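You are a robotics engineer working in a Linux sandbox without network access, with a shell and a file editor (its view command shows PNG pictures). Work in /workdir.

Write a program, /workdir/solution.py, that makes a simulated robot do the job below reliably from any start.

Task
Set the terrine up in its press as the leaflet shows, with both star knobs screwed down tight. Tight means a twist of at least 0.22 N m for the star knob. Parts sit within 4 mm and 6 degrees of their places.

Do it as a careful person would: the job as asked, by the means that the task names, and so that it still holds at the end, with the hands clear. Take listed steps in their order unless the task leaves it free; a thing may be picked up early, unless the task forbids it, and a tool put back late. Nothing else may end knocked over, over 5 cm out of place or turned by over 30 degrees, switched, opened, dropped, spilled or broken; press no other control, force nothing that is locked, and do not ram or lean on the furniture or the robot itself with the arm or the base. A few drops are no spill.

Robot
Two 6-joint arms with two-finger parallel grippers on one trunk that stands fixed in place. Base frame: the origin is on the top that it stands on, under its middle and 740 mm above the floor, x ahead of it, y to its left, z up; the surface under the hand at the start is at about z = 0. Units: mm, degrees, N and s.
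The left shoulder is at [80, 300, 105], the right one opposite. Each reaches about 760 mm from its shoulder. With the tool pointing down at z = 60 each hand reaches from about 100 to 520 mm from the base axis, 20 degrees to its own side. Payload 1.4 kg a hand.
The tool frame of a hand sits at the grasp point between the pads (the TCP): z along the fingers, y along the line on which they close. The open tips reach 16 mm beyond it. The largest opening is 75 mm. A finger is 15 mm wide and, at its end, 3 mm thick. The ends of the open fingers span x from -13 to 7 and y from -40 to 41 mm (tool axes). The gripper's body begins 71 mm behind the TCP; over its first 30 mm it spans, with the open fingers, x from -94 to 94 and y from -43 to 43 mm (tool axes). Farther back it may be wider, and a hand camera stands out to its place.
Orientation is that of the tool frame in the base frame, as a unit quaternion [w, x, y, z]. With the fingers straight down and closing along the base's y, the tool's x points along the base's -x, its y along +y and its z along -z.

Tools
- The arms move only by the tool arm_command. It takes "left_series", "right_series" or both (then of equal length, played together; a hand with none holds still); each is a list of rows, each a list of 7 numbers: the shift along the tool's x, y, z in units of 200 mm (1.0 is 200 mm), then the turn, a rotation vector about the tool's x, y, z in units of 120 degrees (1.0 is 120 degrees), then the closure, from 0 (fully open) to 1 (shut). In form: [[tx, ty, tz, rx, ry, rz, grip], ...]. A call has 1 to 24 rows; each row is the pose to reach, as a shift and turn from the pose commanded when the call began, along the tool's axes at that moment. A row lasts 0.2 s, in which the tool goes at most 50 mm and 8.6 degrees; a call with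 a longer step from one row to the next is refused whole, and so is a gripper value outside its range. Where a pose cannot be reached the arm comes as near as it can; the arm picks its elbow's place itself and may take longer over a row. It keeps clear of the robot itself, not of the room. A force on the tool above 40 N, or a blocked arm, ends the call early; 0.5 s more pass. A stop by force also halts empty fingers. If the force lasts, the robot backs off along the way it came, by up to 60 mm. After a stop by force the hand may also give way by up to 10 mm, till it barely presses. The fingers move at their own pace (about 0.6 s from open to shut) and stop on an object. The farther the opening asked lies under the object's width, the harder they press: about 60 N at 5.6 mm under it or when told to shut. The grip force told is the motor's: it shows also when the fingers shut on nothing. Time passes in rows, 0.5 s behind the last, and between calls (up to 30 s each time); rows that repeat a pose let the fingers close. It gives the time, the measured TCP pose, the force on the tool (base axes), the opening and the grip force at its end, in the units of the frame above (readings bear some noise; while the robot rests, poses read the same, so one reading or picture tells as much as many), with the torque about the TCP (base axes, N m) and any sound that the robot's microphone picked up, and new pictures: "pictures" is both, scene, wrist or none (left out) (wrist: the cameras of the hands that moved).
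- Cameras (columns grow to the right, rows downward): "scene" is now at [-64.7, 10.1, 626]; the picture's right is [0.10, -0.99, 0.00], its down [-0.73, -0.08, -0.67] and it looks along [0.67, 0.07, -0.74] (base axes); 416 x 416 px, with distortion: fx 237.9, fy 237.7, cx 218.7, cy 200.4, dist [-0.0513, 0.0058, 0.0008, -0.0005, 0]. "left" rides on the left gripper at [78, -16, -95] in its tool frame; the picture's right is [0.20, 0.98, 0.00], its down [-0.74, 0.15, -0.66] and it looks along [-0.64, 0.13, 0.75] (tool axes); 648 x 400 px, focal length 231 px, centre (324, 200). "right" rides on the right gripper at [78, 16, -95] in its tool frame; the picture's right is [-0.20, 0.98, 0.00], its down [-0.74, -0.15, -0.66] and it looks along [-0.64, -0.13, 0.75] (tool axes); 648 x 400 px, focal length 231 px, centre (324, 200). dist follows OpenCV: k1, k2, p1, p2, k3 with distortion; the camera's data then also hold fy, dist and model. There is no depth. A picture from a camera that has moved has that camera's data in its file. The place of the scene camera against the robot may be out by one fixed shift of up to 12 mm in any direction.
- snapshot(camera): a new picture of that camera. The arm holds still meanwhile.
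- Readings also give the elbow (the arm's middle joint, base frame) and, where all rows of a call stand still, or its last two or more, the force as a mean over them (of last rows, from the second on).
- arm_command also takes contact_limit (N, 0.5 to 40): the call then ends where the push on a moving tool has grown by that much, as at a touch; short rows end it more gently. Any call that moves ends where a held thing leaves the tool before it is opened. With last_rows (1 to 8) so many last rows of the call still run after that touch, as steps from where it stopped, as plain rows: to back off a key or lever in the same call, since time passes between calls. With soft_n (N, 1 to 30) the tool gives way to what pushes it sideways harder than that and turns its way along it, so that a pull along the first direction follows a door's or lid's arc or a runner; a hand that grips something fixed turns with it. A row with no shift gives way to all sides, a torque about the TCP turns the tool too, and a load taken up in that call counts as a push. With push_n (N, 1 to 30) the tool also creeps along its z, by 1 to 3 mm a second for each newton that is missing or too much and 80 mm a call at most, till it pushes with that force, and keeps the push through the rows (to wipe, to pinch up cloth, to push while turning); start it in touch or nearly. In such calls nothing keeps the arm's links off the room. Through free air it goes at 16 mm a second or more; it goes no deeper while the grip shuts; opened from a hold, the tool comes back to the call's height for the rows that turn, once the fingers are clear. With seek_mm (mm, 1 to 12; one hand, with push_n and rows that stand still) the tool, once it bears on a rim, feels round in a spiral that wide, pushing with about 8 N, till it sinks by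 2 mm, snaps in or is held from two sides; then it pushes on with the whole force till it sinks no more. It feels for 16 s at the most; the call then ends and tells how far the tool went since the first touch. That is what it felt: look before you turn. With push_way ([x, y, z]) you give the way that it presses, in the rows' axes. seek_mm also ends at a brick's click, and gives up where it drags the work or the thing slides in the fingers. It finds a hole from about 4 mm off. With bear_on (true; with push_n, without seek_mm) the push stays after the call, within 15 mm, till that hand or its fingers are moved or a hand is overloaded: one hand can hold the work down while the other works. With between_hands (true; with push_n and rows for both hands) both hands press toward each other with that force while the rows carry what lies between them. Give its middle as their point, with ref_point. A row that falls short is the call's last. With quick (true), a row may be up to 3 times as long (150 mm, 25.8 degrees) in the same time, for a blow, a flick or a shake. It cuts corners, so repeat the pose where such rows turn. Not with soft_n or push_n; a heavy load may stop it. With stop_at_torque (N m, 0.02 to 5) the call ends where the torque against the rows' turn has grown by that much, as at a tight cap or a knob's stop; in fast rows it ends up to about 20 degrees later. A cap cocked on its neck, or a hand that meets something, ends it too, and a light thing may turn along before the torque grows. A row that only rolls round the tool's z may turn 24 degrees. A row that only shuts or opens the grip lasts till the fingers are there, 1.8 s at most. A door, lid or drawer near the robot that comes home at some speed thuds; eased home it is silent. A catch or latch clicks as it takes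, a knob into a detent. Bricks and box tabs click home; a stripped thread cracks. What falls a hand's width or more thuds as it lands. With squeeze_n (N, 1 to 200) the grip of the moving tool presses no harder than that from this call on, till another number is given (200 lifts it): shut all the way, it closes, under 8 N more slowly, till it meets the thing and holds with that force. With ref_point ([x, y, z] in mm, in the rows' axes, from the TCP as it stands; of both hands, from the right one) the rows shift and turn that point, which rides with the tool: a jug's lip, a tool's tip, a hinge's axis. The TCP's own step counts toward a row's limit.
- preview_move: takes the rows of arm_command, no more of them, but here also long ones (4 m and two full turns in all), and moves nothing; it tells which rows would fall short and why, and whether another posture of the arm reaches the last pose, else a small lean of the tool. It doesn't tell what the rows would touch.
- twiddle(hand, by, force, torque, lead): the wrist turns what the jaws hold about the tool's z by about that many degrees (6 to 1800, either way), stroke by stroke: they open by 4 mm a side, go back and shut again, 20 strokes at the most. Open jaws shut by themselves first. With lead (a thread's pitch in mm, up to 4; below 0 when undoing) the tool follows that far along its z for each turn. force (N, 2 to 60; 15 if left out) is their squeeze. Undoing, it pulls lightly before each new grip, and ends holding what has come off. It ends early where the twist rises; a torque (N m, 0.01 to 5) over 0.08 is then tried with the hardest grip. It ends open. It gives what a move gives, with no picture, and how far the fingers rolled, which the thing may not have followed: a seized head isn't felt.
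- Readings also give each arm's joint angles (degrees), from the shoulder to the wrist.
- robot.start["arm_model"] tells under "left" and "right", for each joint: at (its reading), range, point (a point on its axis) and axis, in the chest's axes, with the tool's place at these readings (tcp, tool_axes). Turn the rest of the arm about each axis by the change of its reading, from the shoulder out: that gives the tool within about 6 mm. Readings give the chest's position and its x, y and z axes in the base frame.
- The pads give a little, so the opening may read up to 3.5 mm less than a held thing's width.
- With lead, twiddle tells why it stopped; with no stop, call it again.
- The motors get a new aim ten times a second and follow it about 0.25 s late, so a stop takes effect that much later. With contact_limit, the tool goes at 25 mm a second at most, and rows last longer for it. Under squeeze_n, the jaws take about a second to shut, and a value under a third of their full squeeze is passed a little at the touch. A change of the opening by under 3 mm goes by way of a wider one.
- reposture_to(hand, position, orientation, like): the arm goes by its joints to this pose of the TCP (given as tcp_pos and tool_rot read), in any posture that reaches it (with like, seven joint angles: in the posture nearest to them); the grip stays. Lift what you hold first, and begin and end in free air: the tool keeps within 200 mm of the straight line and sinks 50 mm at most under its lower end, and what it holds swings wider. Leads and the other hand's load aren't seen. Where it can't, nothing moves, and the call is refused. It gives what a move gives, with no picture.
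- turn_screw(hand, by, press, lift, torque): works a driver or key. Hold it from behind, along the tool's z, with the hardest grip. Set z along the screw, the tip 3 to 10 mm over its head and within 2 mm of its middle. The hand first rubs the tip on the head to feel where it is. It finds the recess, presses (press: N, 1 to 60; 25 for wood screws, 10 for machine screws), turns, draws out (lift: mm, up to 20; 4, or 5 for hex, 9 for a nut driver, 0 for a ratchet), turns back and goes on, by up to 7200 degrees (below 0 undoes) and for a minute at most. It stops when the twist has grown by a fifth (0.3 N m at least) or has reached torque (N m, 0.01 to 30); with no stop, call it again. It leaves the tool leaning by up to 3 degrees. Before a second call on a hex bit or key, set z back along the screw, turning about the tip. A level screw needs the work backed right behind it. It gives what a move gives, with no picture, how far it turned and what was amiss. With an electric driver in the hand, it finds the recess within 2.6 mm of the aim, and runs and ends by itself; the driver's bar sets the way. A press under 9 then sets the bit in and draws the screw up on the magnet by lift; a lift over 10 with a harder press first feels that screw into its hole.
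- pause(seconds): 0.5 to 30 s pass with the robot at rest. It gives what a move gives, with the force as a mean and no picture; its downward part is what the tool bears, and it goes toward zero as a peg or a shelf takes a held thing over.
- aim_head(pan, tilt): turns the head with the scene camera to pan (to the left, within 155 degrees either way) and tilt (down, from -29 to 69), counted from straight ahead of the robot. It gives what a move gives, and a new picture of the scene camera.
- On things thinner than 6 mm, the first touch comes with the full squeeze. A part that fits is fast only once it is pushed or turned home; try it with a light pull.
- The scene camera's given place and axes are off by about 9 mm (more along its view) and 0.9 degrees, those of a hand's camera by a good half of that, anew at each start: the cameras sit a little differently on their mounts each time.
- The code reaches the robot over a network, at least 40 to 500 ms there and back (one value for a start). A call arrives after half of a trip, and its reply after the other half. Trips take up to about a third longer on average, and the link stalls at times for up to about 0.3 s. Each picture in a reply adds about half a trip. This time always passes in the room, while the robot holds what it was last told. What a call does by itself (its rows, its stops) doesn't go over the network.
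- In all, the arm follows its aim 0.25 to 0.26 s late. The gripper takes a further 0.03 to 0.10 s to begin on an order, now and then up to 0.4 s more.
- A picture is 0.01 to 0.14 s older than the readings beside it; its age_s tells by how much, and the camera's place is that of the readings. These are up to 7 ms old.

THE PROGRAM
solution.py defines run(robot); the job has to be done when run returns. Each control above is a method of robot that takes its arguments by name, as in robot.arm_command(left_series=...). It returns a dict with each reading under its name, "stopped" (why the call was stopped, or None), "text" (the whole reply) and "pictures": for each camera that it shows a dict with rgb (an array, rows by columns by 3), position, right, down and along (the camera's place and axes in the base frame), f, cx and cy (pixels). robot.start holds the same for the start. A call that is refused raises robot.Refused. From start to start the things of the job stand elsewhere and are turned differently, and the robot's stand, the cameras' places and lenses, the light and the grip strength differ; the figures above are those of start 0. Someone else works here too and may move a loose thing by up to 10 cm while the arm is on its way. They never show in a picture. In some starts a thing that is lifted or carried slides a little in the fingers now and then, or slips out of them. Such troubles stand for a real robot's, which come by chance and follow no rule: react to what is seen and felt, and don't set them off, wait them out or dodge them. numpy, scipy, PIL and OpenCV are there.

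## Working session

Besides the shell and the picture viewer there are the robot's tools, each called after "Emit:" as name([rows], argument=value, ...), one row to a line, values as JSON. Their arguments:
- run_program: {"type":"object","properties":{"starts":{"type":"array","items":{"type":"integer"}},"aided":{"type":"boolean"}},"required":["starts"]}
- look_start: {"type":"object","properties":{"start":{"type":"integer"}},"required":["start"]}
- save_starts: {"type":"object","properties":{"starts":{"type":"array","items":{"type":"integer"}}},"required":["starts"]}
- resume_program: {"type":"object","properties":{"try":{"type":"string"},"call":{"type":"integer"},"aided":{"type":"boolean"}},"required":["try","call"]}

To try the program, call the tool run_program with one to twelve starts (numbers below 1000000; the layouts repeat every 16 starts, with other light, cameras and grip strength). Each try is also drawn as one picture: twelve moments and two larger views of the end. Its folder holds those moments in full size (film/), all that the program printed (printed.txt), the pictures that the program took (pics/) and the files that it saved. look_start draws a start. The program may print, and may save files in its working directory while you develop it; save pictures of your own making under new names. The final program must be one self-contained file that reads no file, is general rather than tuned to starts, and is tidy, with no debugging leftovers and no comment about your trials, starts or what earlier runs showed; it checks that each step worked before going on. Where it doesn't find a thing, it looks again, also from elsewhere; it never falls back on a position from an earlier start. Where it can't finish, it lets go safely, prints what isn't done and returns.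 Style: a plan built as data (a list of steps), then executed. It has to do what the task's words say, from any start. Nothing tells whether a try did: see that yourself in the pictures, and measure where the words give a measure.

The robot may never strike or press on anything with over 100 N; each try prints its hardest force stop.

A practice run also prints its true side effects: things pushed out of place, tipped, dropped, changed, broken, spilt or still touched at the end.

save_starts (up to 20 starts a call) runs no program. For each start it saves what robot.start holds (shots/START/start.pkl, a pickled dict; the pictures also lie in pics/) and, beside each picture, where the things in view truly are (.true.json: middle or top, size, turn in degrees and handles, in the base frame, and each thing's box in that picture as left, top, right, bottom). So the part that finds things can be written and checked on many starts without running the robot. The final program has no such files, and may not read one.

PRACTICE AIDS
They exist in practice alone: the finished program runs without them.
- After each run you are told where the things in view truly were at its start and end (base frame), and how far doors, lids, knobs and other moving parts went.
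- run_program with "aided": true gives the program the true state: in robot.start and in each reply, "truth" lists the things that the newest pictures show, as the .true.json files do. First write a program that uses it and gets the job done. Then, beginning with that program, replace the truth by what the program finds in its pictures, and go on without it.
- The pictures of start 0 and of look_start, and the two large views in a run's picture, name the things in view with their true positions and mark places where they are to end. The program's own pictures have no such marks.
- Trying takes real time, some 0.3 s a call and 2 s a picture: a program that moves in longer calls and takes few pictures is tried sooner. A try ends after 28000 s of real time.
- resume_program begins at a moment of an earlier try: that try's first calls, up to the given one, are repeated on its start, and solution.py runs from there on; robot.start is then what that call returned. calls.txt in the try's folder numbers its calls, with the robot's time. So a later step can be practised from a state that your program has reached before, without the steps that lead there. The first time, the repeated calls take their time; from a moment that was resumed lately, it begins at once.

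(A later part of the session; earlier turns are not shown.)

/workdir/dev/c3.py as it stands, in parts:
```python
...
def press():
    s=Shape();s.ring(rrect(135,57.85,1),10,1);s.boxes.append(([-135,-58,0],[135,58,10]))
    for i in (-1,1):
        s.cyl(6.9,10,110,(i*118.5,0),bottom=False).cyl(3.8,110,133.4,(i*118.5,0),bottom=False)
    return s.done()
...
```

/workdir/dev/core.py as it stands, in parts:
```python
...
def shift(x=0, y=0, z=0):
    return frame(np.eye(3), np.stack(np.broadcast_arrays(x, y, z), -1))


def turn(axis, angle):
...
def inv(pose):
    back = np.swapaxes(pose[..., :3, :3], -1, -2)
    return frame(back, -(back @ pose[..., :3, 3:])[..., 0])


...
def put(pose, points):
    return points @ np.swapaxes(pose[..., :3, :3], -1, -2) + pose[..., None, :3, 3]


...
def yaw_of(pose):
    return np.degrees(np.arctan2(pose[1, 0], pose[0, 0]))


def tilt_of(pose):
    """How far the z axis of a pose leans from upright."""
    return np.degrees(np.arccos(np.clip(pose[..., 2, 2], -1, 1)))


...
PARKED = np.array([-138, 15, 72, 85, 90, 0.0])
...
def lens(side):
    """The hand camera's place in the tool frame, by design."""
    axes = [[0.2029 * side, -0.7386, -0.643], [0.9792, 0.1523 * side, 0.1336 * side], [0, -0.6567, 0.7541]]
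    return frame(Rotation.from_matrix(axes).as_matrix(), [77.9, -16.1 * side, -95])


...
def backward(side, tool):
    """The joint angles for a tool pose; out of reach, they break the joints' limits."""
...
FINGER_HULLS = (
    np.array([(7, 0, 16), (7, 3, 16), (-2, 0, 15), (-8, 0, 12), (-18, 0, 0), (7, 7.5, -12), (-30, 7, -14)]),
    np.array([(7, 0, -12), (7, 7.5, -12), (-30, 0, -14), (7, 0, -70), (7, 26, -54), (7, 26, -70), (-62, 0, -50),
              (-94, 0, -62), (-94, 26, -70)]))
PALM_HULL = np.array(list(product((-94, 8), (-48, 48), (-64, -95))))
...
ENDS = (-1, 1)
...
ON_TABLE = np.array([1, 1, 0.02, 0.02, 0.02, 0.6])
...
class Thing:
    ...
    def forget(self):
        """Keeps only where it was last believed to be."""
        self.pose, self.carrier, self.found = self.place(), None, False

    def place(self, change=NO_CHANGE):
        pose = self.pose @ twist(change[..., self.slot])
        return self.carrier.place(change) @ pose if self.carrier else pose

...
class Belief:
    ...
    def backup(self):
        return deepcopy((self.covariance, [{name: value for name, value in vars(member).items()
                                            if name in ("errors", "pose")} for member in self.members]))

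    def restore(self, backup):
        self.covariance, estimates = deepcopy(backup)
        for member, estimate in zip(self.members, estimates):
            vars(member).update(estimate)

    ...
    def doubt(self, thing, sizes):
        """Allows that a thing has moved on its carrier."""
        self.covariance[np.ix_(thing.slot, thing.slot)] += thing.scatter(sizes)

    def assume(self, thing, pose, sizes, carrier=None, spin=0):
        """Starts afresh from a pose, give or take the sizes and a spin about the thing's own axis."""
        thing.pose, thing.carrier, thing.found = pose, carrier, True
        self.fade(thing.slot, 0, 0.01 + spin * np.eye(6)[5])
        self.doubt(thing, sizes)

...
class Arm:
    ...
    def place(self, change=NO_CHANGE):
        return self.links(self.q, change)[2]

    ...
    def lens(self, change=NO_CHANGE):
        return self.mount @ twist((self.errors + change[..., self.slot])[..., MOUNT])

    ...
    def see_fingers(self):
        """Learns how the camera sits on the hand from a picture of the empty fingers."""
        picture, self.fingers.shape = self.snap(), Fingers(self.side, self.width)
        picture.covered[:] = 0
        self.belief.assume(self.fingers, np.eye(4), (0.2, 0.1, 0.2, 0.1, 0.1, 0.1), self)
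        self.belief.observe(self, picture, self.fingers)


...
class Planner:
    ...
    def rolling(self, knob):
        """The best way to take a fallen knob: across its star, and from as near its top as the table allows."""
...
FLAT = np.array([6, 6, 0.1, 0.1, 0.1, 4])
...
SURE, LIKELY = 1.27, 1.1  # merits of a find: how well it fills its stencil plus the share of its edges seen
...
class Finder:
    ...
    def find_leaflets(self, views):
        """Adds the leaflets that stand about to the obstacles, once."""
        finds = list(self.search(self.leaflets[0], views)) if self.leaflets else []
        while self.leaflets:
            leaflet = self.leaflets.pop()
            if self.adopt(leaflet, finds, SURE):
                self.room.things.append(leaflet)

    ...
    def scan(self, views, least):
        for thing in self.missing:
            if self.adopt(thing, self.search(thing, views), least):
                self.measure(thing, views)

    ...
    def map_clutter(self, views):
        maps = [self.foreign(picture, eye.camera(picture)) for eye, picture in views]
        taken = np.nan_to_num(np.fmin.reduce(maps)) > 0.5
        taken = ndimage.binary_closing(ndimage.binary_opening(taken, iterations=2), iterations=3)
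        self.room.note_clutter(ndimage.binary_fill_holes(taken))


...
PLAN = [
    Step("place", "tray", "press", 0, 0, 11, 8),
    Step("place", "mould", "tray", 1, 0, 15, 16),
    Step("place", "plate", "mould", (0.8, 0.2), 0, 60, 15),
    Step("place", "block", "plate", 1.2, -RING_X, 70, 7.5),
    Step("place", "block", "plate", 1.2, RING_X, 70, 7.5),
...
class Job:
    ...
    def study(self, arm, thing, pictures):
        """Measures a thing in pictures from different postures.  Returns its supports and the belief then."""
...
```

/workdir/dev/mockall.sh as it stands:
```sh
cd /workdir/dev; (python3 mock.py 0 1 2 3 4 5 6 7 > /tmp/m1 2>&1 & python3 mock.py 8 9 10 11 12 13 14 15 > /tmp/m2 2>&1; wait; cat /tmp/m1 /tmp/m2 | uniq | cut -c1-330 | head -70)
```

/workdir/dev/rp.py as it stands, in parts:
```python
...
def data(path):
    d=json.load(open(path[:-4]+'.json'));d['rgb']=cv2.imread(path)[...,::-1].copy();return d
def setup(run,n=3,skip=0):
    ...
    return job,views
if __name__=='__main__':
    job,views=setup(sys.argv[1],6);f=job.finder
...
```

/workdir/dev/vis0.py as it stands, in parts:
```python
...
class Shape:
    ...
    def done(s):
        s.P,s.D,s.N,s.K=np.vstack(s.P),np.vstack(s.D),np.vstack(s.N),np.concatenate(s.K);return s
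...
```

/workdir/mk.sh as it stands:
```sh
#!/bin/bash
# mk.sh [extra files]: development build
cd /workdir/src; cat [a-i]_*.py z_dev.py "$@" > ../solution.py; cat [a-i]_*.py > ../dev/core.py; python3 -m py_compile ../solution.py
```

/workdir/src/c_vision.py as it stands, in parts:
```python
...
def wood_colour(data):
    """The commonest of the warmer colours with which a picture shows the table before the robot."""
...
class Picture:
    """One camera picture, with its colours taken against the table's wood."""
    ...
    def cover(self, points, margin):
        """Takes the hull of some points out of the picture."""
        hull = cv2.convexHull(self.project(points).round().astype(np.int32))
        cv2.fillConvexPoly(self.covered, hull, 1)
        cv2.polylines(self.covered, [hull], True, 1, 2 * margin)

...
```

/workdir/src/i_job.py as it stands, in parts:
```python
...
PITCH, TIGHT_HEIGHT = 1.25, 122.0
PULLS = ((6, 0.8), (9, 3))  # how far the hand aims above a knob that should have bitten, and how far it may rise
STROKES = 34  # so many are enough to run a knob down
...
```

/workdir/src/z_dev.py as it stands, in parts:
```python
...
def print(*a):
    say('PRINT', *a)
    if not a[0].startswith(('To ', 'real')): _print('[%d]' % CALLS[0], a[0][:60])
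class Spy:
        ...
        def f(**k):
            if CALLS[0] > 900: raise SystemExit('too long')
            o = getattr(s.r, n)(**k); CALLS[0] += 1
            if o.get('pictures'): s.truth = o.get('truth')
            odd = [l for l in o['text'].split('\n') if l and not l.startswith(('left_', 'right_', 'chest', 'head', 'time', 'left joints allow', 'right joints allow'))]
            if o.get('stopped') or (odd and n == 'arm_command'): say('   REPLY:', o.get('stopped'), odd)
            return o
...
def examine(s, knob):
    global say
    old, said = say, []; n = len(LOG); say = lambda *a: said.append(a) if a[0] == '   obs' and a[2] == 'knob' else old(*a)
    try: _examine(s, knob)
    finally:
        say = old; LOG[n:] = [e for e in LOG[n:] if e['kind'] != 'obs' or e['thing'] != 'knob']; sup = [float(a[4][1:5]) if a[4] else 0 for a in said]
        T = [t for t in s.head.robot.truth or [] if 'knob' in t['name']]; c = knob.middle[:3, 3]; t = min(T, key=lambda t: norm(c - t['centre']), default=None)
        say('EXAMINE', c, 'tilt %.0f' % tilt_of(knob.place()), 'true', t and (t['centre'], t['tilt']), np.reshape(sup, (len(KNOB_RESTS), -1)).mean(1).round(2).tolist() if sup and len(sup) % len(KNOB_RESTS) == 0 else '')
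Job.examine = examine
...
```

```bash
cd /workdir; cat v/w1.txt | tail -3; ./py -c "
import cv2,numpy as np,glob
ns=(396,398,426,429,431,434,462,464,466,468,470,472)
ims=[cv2.resize(cv2.imread(glob.glob('runs/027_start108/pics/%03d_*.png'%i)[0]),(432,267),interpolation=cv2.INTER_AREA) for i in ns]
for im,n in zip(ims,ns): cv2.putText(im,str(n),(3,260),0,0.6,(0,255,255),2)
cv2.imwrite('v/a.png',np.vstack([np.hstack(ims[i:i+3]) for i in range(0,12,3)]))
"; cat src/d_belief.py
```

```text
35 new pr 1.65/0.91 tr 1.63/0.00 mo 1.65/0.74 pl 1.57/1.03 bl 1.72/0.00 bl 1.64/0.00 ba 1.78/1.55 kn 1.71/0.00 kn 1.69/0.00 L2
111 old pr 0.00/0.00 tr 0.63/0.00 mo 1.40/0.76 pl 0.81/0.00 bl 1.67/0.00 bl 1.26/0.00 ba 1.33/0.89 kn 1.63/0.00 kn 1.57/0.00 L0
111 new pr 1.61/1.09 tr 1.57/0.00 mo 1.79/0.80 pl 1.48/1.00 bl 1.79/0.00 bl 1.51/0.00 ba 1.92/0.00 kn 1.70/0.00 kn 1.63/0.00 L2


# ---------------------------------------------------------------- what the robot believes

NO_CHANGE = np.zeros(144)  # room for the whole state of the filter
FIT_ERROR = np.array([0.2, 0.2, 0.25, 0.15, 0.15, 0.08])
STACK_ERROR = 4 * FIT_ERROR
ON_TABLE = np.array([1, 1, 0.02, 0.02, 0.02, 0.6])
LEAST_SUPPORT, NO_SUPPORT = 0.4, 0.27  # the shares of its edges that show a thing to be there, or not


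class Thing:
    """A part.  Its pose is in the frame of its carrier: a hand, the press or, with none, the base."""

    def __init__(self, belief, kind):
        self.kind, self.shape, self.part = kind, SHAPES.get(kind), PARTS.get(kind)
        self.pose, self.carrier, self.found, self.support, self.riders = np.eye(4), None, False, 0, []
        self.slot = belief.enlist(self, np.ones(6))

    @property
    def held(self):
        return isinstance(self.carrier, Arm)

    @property
    def known(self):
        return self.found and (not isinstance(self.carrier, Thing) or self.carrier.known)

    @property
    def middle(self):
        return self.place() @ shift(z=self.shape.height / 2)

    def correct(self, change):
        self.pose = self.pose @ twist(change)

    def forget(self):
        """Keeps only where it was last believed to be."""
        self.pose, self.carrier, self.found = self.place(), None, False

    def place(self, change=NO_CHANGE):
        pose = self.pose @ twist(change[..., self.slot])
        return self.carrier.place(change) @ pose if self.carrier else pose

    def scatter(self, sizes):
        """The covariance, in its own axes, of shifts and turns along and about its carrier's axes."""
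        if not self.held:
            return scatter(self.pose, sizes)
        axes = untwist(inv(self.pose) @ twist(np.eye(6) * 0.01) @ self.pose).T * 100
        return (axes * np.square(sizes)) @ axes.T


class Forecast:
    """What is expected of a pose that is a function of the filter's state, and how surely."""

    def __init__(self, belief, function, error=FIT_ERROR):
        self.belief, self.function, self.pose, self.error = belief, function, function(NO_CHANGE), error
        self.slopes = untwist(inv(self.pose) @ function(np.eye(len(belief.covariance)) * 0.01)).T * 100

    def spread(self):
        return self.slopes @ self.belief.covariance @ self.slopes.T + np.diag(self.error ** 2)

    def learn(self, offset, information):
        """Takes in a measurement, given by the offset that is likeliest with it and by its information."""
        cross, spread = self.belief.covariance @ self.slopes.T, self.spread()
        gain, change = cross @ np.linalg.inv(spread), np.zeros(len(cross))
        for _ in range(3):
            change += gain @ (offset - untwist(inv(self.pose) @ self.function(change)))
        drop = cross @ information @ np.linalg.solve(np.eye(6) + spread @ information, cross.T)
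        self.belief.covariance -= (drop + drop.T) / 2
        for member in self.belief.members:
            member.correct(change[member.slot])


class Belief:
    """A Kalman filter over the errors of the cameras and arms and the poses of the things."""

    def __init__(self):
        self.members, self.covariance = [], np.zeros((0, 0))

    def enlist(self, member, sizes):
        first = len(self.covariance)
        self.members.append(member)
        self.covariance = np.pad(self.covariance, (0, len(sizes)))
        self.covariance[first:, first:] = np.diag(sizes ** 2)
        return np.arange(first, len(self.covariance))

    def backup(self):
        return deepcopy((self.covariance, [{name: value for name, value in vars(member).items()
                                            if name in ("errors", "pose")} for member in self.members]))

    def restore(self, backup):
        self.covariance, estimates = deepcopy(backup)
        for member, estimate in zip(self.members, estimates):
            vars(member).update(estimate)

    def fade(self, slot, keep, sizes):
        self.covariance[slot] *= keep
        self.covariance[:, slot] *= keep
        self.covariance[slot, slot] += (1 - keep ** 2) * np.square(sizes)

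    def doubt(self, thing, sizes):
        """Allows that a thing has moved on its carrier."""
        self.covariance[np.ix_(thing.slot, thing.slot)] += thing.scatter(sizes)

    def assume(self, thing, pose, sizes, carrier=None, spin=0):
        """Starts afresh from a pose, give or take the sizes and a spin about the thing's own axis."""
        thing.pose, thing.carrier, thing.found = pose, carrier, True
        self.fade(thing.slot, 0, 0.01 + spin * np.eye(6)[5])
        self.doubt(thing, sizes)

    def hand_over(self, thing, carrier, sizes):
        """Gives a thing, where it is, to another carrier."""
        forecast = Forecast(self, lambda change: inv(carrier.place(change)) @ thing.place(change)
                            if carrier else thing.place(change))
        self.covariance[thing.slot] = forecast.slopes @ self.covariance
        self.covariance[:, thing.slot] = self.covariance @ forecast.slopes.T
        thing.pose, thing.carrier = forecast.pose, carrier
        self.doubt(thing, sizes)

    def constrain(self, thing, pose, sizes):
        """Learns that a thing has a pose on its carrier, give or take the sizes."""
        forecast = Forecast(self, lambda change: thing.pose @ twist(change[..., thing.slot]))
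        spread, slack = forecast.spread(), thing.scatter(sizes)
        forecast.learn(spread @ np.linalg.solve(spread + slack, untwist(inv(thing.pose) @ pose)), np.linalg.inv(slack))

    def observe(self, eye, picture, thing, others=(), drifts=(), least=LEAST_SUPPORT):
        """Measures a thing in a picture; it may have drifted in one of the given ways.

        Tells whether it is there, or None if the picture leaves that open.  A thing with riders is first
        fitted together with them, lest their edges be taken for its own.
        """
        def measure(shape, hiding, drifts, error):
            forecast = Forecast(self, lambda change: inv(eye.camera(picture, change)) @ thing.place(change), error)
            hiding = [(other.shape, forecast.pose @ inv(thing.place()) @ other.place()) for other in hiding]

            def fit_after(drift):
                return Sighting(picture, shape, forecast.pose, forecast.spread() + thing.scatter(drift), hiding).fit()

            drift = np.zeros(6)
            fit = fit_after(drift)
            if not fit or fit.length < 20:
                return NO_SUPPORT
            for sizes in drifts:
                moved = fit.support < 0.85 and fit_after(sizes)
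                if moved and moved.length > 0.7 * fit.length and moved.support > max(fit.support, 0.45) + 0.1:
                    fit, drift = moved, sizes
            if fit.support > least:
                self.doubt(thing, drift)
                forecast.learn(fit.offset, fit.information)
            return fit.support

        if thing.riders:
            stack = Stack([(thing.shape, np.eye(4))] + [(rider.shape, rider.pose) for rider in thing.riders])
            rest = [other for other in others if other not in thing.riders]
            thing.support = measure(stack, rest, drifts, STACK_ERROR)
            if thing.support > least:
                measure(thing.shape, others, (), FIT_ERROR)
        else:
            thing.support = measure(thing.shape, others, drifts, FIT_ERROR)
        return True if thing.support > least else False if thing.support < NO_SUPPORT else None
```

View /workdir/v/a.png

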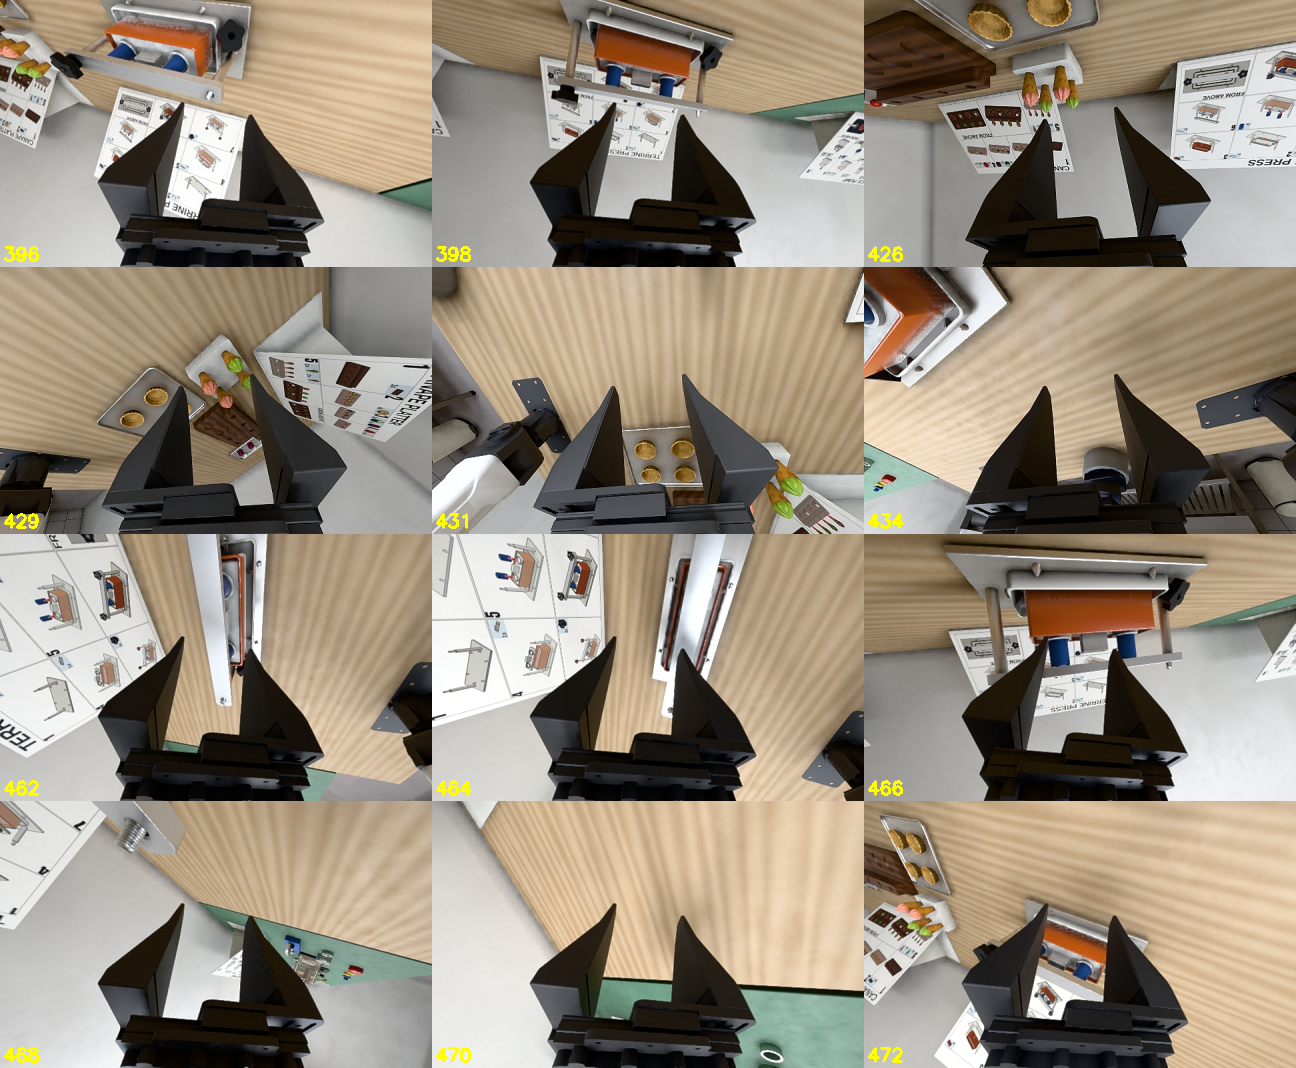

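```bash
cd /workdir; cat > dev/kb.py <<'EOF'
from rp import *
RUN='/workdir/runs/027_start108'
def D(n): return data(glob.glob(f'{RUN}/pics/{n:03d}_*.png')[0])
def build():
    job,views=setup(RUN,3);f=job.finder
    f.find_leaflets(views);f.scan(views,SURE);f.map_clutter(views)
    arm=job.arms[0];arm.wood=wood_colour(data(f'{RUN}/pics/000_left.png'));arm.mounts=[]
    def snap(n,width=75):
        d=D(n);arm.width=width
        p=Picture(d,arm.wood);arm.q=p.joints=backward(arm.side,p.pose@inv(arm.mount))
        back=inv(arm.lens())
        for finger,corners in product(ENDS,FINGER_HULLS): p.cover(put(back,(corners+(0,width/2,0))*(1,finger,1)),3)
        p.cover(put(back,PALM_HULL),3);return p
    arm.snap=lambda:snap(13);arm.see_fingers()
    print(job.study(arm,job.press,[snap(n) for n in (14,17,20,23)])[0],job.press.place()[:3,3],yaw_of(job.press.place()))
    things=job.things[1:]
    for t,step in zip(things,PLAN):
        if step is PLAN[-1]: t.forget();break
        job.belief.assume(t,shift(step.x,0,step.height if t.kind!='knob' else 122),(1,1,.3,.3,.3,1),job.press);job.done[step]=t
        if t.kind!='knob': job.press.riders.append(t)
    job.belief.doubt(job.press,ON_TABLE*2)
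    return job,arm,snap,things[-1]
if __name__=='__main__':
    job,arm,snap,knob=build();P=[snap(n) for n in (380,382,396,398,466)]
    print(job.study(arm,job.press,P)[0],job.press.place()[:3,3],yaw_of(job.press.place()))
    naive=job.belief.backup();res=[]
    for tilt in (20,49,70,90,120,180):
        for yaw in range(0,360,45):
            job.belief.restore(naive)
            job.belief.assume(knob,shift(387,197,28)@turn(Z,yaw)@turn(Y,tilt)@shift(z=-12),np.array([4,4,3,10,10,20]),spin=24)
            s,b=job.study(arm,knob,P[:4]);res.append((s.sum(),tilt,yaw,s,knob.place().copy()))
    res.sort(key=lambda r:-r[0])
    for r in res[:6]: print(r[1:4],(inv(job.press.place())@r[4]@shift(z=12))[:3,3],(inv(job.press.place())@r[4])[:3,2],'tilt %.0f'%tilt_of(r[4]))
    pickle.dump(inv(job.press.place())@res[0][4],open('/workdir/dev/kb.pkl','wb'))
    job.belief.assume(knob,res[0][4],FLAT)
    for a in job.arms: a.q=PARKED.copy()
    c=job.planner.rolling(knob);print(c.cost,c.arm and c.arm.name)
EOF
time ./py dev/kb.py | cut -c1-220
```

```text
[0.68 0.72 0.58 0.63] [407.21  80.79  -0.  ] 87.08598935929906
[0.56 0.61 0.54 0.69 0.66] [406.24  80.41  -0.  ] 87.009758468401
(49, 315, array([0.27, 0.11, 0.35, 0.74])) [118.34  24.    28.41] [-0.25 -0.66  0.7 ] tilt 45
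(120, 45, array([0.65, 0.47, 0.2 , 0.06])) [119.53  26.22  24.91] [ 0.73 -0.65 -0.2 ] tilt 102
(20, 135, array([0.53, 0.27, 0.27, 0.27])) [117.35  22.02  27.33] [ 0.46 -0.1   0.88] tilt 28
(20, 45, array([0.19, 0.67, 0.27, 0.19])) [106.93  24.33  26.67] [-0.48 -0.3   0.82] tilt 34
(120, 135, array([0.42, 0.31, 0.27, 0.27])) [115.15  26.08  28.09] [ 0.58  0.64 -0.5 ] tilt 120
(20, 225, array([0.44, 0.27, 0.27, 0.27])) [121.82  21.48  27.74] [ 0.38 -0.18  0.91] tilt 25Traceback (most recent call last):
  File "/workdir/dev/kb.py", line 37, in <module>
    c=job.planner.rolling(knob);print(c.cost,c.arm and c.arm.name)
  File "/workdir/dev/core.py", line 1256, in rolling
    grip, best = knob.part.grips[0], NO_CHOICE
                 ^^^^^^^^^^^^^^^
AttributeError: 'NoneType' object has no attribute 'grips'

real	0m45.014s
user	0m43.662s
sys	0m0.780s
```

```bash
cd /workdir; sed -n 95,191p src/a_geometry.py; sed -n 1,95p src/b_parts.py | grep -n "def \|class "
```

```text
WRIST_TO_TOOL = DOWN @ shift(44, 0, 166.3)
PARKED = np.array([-138, 15, 72, 85, 90, 0.0])
READY = np.array([0, -5, 72, 85, 90, 0.0])
STIFFNESS = np.array([1.4, 1.4, 1.4, 0.17, 0.17, 0.17])  # N m per degree


def shoulder(side):
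    return shift(60, 300 * side, 105)


def lens(side):
    """The hand camera's place in the tool frame, by design."""
    axes = [[0.2029 * side, -0.7386, -0.643], [0.9792, 0.1523 * side, 0.1336 * side], [0, -0.6567, 0.7541]]
    return frame(Rotation.from_matrix(axes).as_matrix(), [77.9, -16.1 * side, -95])


def links(side, q):
    """The frames of forearm, wrist and tool at the joint angles q."""
    upper = shoulder(side) @ turn(Z, -side * q[..., 0]) @ shift(20) @ turn(Y, q[..., 1])
    forearm = upper @ shift(z=UPPER_ARM) @ turn(Y, q[..., 2] - 90)
    wrist = forearm @ shift(245, 0, 60) @ turn(Y, q[..., 3] - 90) @ shift(z=-74)
    return forearm, wrist, wrist @ turn(X, side * (q[..., 4] - 90)) @ turn(Z, side * q[..., 5]) @ WRIST_TO_TOOL


def forward(side, q):
    return links(side, q)[2]


def backward(side, tool):
    """The joint angles for a tool pose; out of reach, they break the joints' limits."""
    wrist = inv(shoulder(side)) @ tool @ inv(WRIST_TO_TOOL)
    swing = np.degrees(np.arctan2(wrist[..., 1, 3], wrist[..., 0, 3]))
    wrist = turn(Z, -swing) @ wrist
    pitch = np.arctan2(wrist[..., 0, 2], wrist[..., 2, 2])
    lean = np.degrees(np.arcsin(np.clip(-wrist[..., 1, 2], -1, 1)))
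    roll = np.degrees(np.arctan2(wrist[..., 1, 0], wrist[..., 1, 1]))
    out, up = wrist[..., 0, 3] - 20 + 74 * np.sin(pitch), wrist[..., 2, 3] + 74 * np.cos(pitch)
    span = np.hypot(out, up)
    rise = np.arccos(np.clip((UPPER_ARM ** 2 + span ** 2 - FOREARM ** 2) / (2 * UPPER_ARM * span), -1, 1))
    bend = np.arccos(np.clip((span ** 2 - UPPER_ARM ** 2 - FOREARM ** 2) / (2 * UPPER_ARM * FOREARM), -1, 1))
    lift, elbow = np.degrees(np.arctan2(out, up) - rise), np.degrees(bend) + FOREARM_BEND
    return np.stack([-side * swing, lift, elbow, np.degrees(pitch) + 180 - lift - elbow,
                     90 + side * lean, side * roll], -1)


def outreach(q):
    """How far the wrist is from the arm's upright axis."""
    out = 20 + UPPER_ARM * np.sin(np.radians(q[..., 1])) - 74 * np.sin(np.radians(q[..., 1:4].sum(-1) - 180))
    return out + FOREARM * np.sin(np.radians(q[..., 1] + q[..., 2] - FOREARM_BEND))


def leeway(q):
    """Degrees left to the nearest limit; a wrist close to the arm's own axis counts as one."""
    return np.minimum(np.minimum(q - LOWEST, HIGHEST - q).min(-1), (outreach(q) - 70) / 5)


def foot_leeway(q):
    """The like for the hand and the arm's own foot, of which the robot keeps well clear."""
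    x, y, z = np.moveaxis((inv(shoulder(1)) @ forward(1, q) @ (-20, 0, -50, 1))[..., :3], -1, 0)
    return (np.sqrt(x ** 2 + y ** 2 + np.maximum(z - 15, 0) ** 2) - 115) / 1.5


def deadband(q):
    """How far friction keeps each joint behind its aim; the shoulder's grows with its burden."""
    return np.array([0.22, 0.1 + 0.0017 * outreach(q), 0.55, 0.5, 0.48, 0.4])


# Outlines of the left hand's shut fingers as its camera sees them; the right hand is their mirror image.
FINGER_OUTLINES = (
    (-1, [(-61.44, -3.62, -49.2), (-16.78, -0.47, 0.65), (-2.16, -0.04, 13.51), (6.47, -0.35, 15.39),
          (6.66, -2.75, 15.73), (7.05, -7.51, -12.07), (6.92, -25.25, -54.24), (6.75, -25.31, -62.06),
          (-41.59, -24.98, -62.1)]),
    (1, [(5.3, 24.22, -68.56), (6.12, 23.55, -49.12), (6.78, 7.37, -11.61), (6.94, 2.64, 15.53),
         (5.63, 0.37, 16.02), (-6.98, -0.14, 12.63), (-50.03, 2.18, -36.74), (7.97, -35.47, -64.38),
         (-13.44, -35.88, -65.01)]))
FINGER_HULLS = (
    np.array([(7, 0, 16), (7, 3, 16), (-2, 0, 15), (-8, 0, 12), (-18, 0, 0), (7, 7.5, -12), (-30, 7, -14)]),
    np.array([(7, 0, -12), (7, 7.5, -12), (-30, 0, -14), (7, 0, -70), (7, 26, -54), (7, 26, -70), (-62, 0, -50),
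              (-94, 0, -62), (-94, 26, -70)]))
PALM_HULL = np.array(list(product((-94, 8), (-48, 48), (-64, -95))))
FINGER_TIP = np.array([[7, 0, 16], [-2, 0, 15], [-8, 0, 11.5], [-17, 0, 0.5]])
FINGER_BALLS = np.array([
    (5, 1.5, 14, 2), (-1, 1.5, 13, 2), (-7, 2, 9, 2), (4, 2.5, 5, 3), (-5, 2.5, 1, 3), (-14, 2.5, -1, 3),
    (2, 4, -10, 5), (-11, 4, -11, 5), (-23, 4, -13, 5), (0, 7, -26, 8), (-17, 7, -27, 8), (-34, 6, -28, 7),
    (-3, 12, -46, 13), (-26, 12, -47, 13), (-50, 10, -49, 11), (-70, 10, -57, 11), (-86, 10, -64, 10)])
HAND_BALLS = np.array([(x, y, -83, 17) for x in (-82, -57, -32, -8) for y in (-31, 0, 31)]
                      + [(-44, 0, z, 33) for z in (-112, -140, -170)]
                      + [(90, -18, -111, 24), (58, -12, -116, 16), (30, -6, -121, 16), (2, 0, -126, 16)])
WRIST_BALLS = np.array([(0, 0, 0, 40), (0, 0, 74, 42), (68, 0, 0, 40), (40, 0, 50, 35)])
FOREARM_BALLS = np.array([(x, 0, 60, 38) for x in (50, 100, 150, 200)] + [(0, 0, 0, 50)])
BALL = np.array([way / norm(way) for way in product((-1, 0, 1), repeat=3) if any(way)])
FINE = 4.0  # balls round what is placed finely, the fingers and their load, count as so much smaller


def hand_balls(side, opening):
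    fingers = [(FINGER_BALLS + (0, opening / 2, 0, -FINE)) * (1, s, 1, 1) for s in (-1, 1)]
    return np.vstack(fingers + [HAND_BALLS * (1, side, 1, 1)])
9:def outline(a, b, r, x=0.0, step=2.5):
20:def circle(r, x=0.0):
24:def rod(a, b, r, low, high, contrast, x=0.0, y=0.0):
28:def prism(a, b, r, low, high, x=0.0, y=0.0):
33:def walls(a, b, thick, high):
38:class Shape:
45:    def __init__(self, prisms, loops, rods=()):
58:    def edges(self, eye):
77:    def hides(self, eye, points, grow=0.8):
89:    def distance(self, points):
```

```bash
cd /workdir; sed -i 's/PULLS = ((6, 0.8), (9, 3))/PULLS = ((6, 0.8), (9, 4))/' src/i_job.py; ./mk.sh; bash dev/mockall.sh 2>&1 | cut -c1-120 | tail -18; cat src/[a-i]_*.py > solution.py; ./py dev/smoke.py 2>&1 | tail -3 | cut -c1-200; awk 'length>120' solution.py | wc -l; python3 -m pyflakes solution.py 2>&1 | head; cp solution.py old/solution_028.py; cp -r src old/src_028
```

```text
tray l 15/12 | mould l 32/18 | plate r 26/30 | block r 13/18 | block r 19/30 | bar l 36/36 | knob r 20/24 | turn r 11/24
== start 7 calls 187 rows 1669 cpu 8
tray l 15/6 | mould l 31/18 | plate r 26/30 | block l 17/24 | block r 18/24 | bar l 20/12 | knob l 30/42 | turn l 19/36 
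== start 8 calls 196 rows 1742 cpu 8
tray l 14/6 | mould l 9/0 | plate r 18/18 | block l 15/18 | block r 21/18 | bar l 21/12 | knob l 13/18 | turn l 7/18 | k
== start 9 calls 189 rows 1722 cpu 8
tray l 19/0 | relay 20 mould l 8/6 | mould r 12/0 | plate r 13/12 | block r 11/12 | block r 12/18 | bar r 22/24 | knob r
== start 10 calls 188 rows 1594 cpu 11
tray l 18/12 | mould l 33/8 | plate r 15/12 | block r 11/12 | block r 11/18 | bar r 17/12 | knob r 17/24 | turn r 11/24 
== start 11 calls 181 rows 1579 cpu 8
tray l 16/6 | mould l 21/6 | plate r 26/24 | block l 14/18 | block r 15/18 | bar l 23/18 | knob l 14/18 | turn l 7/18 | 
== start 12 calls 189 rows 1713 cpu 8
tray r 14/12 | relay 28 mould l 18/36 | mould r 12/0 | plate r 12/12 | block r 11/18 | block r 12/12 | bar r 18/12 | kno
== start 13 calls 189 rows 1613 cpu 11
tray l 14/6 | mould l 12/6 | plate l 14/18 | block l 11/18 | block r 16/24 | bar r 22/18 | knob r 17/24 | turn r 10/18 |
== start 14 calls 177 rows 1538 cpu 8
tray r 19/24 | relay 24 mould l 14/30 | mould r 14/0 | plate r 13/12 | block r 11/18 | block r 12/12 | bar r 18/12 | kno
== start 15 calls 190 rows 1636 cpu 11
To place the tray: the press is not where it was thought to be.
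To place the tray: the press is not where it was thought to be.
Not done: place the tray, place the mould, place the plate, place the block, place the block, place the bar, fasten the knob, fasten the knob.
0
python3.13: No module named pyflakes
```

```bash
cd /workdir; cat dev/mockall.sh; grep -c "both knobs are tight" v/mock*.txt 2>/dev/null | head; diff <(cat src/[a-i]_*.py) solution.py && echo tidy; diff old/solution_027.py solution.py
```

```text
cd /workdir/dev; (python3 mock.py 0 1 2 3 4 5 6 7 > /tmp/m1 2>&1 & python3 mock.py 8 9 10 11 12 13 14 15 > /tmp/m2 2>&1; wait; cat /tmp/m1 /tmp/m2 | uniq | cut -c1-330 | head -70)
tidy
397a398
> TABLE = np.mgrid[100:520:5, -380:381:5, :1].reshape(3, -1).T.astype(float)
401,408c402,413
< def wood_colour(rgb):
<     """The commonest warm colour of a picture."""
<     image = cv2.GaussianBlur(rgb.astype(np.float32), (0, 0), 1) + 4
<     red, yellow = np.log(image[..., 0] / image[..., 1]), np.log(image[..., 1] / image[..., 2])
<     warm = (red + yellow > 0.33) & (red + yellow < 1.2) & (image[..., 0] > 70) & (red > 0) & (yellow > 0)
<     counts, marks, _ = np.histogram2d(red[warm], yellow[warm], 60, [[0, 0.9], [0, 0.9]])
<     i, j = np.unravel_index(cv2.GaussianBlur(counts, (0, 0), 1.5).argmax(), counts.shape)
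<     return np.median(image[warm & (abs(red - marks[i]) < 0.07) & (abs(yellow - marks[j]) < 0.12)], 0)
---
> def wood_colour(data):
>     """The commonest of the warmer colours with which a picture shows the table before the robot."""
>     picture, image = Picture(data, 1), cv2.GaussianBlur(data["rgb"].astype(np.float32), (0, 0), 1) + 4
>     points = put(inv(picture.pose), TABLE)
>     pixels = picture.project(points)
>     table = picture.index(pixels[picture.shows(pixels) & (points[:, 2] > 30)])
>     hues, lit = np.log(image[..., :2] / image[..., 1:]), image[..., 0] > 70
>     samples = hues[table][lit[table] & (hues[table][:, 0] < 0.45)]
>     warm = samples[samples.sum(1) > np.percentile(samples.sum(1), 80) - 0.2]
>     counts, marks, _ = np.histogram2d(*warm.T, 70, [[-0.15, 0.9]] * 2)
>     commonest = marks[list(np.unravel_index(cv2.GaussianBlur(counts, (0, 0), 1.5).argmax(), counts.shape))]
>     return np.median(image[lit & (abs(hues - commonest) < (0.07, 0.12)).all(-1)], 0)
759c764
<         self.wood = wood_colour(robot.start["pictures"]["scene"]["rgb"])
---
>         self.wood = wood_colour(robot.start["pictures"]["scene"])
778c783
<         self.wood = wood_colour(robot.start["pictures"][name]["rgb"])
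---
>         self.wood = wood_colour(robot.start["pictures"][name])
1520a1526
> PULLS = ((6, 0.8), (9, 4))  # how far the hand aims above a knob that should have bitten, and how far it may rise
1594,1595c1600,1604
<         arm.glide(self.tool(low + 6, turn(Z, -FIRST_STROKE)), 3)
<         return self.height() < low + 2.5
---
>         for pull, give in PULLS:
>             arm.glide(self.tool(low + pull, turn(Z, -FIRST_STROKE)), 3)
>             if self.height() < low + give:
>                 return True
>         return False
```

```bash
cd /workdir; cat /tmp/m1 /tmp/m2 | grep -c "both knobs are tight"
```

```text
16
```

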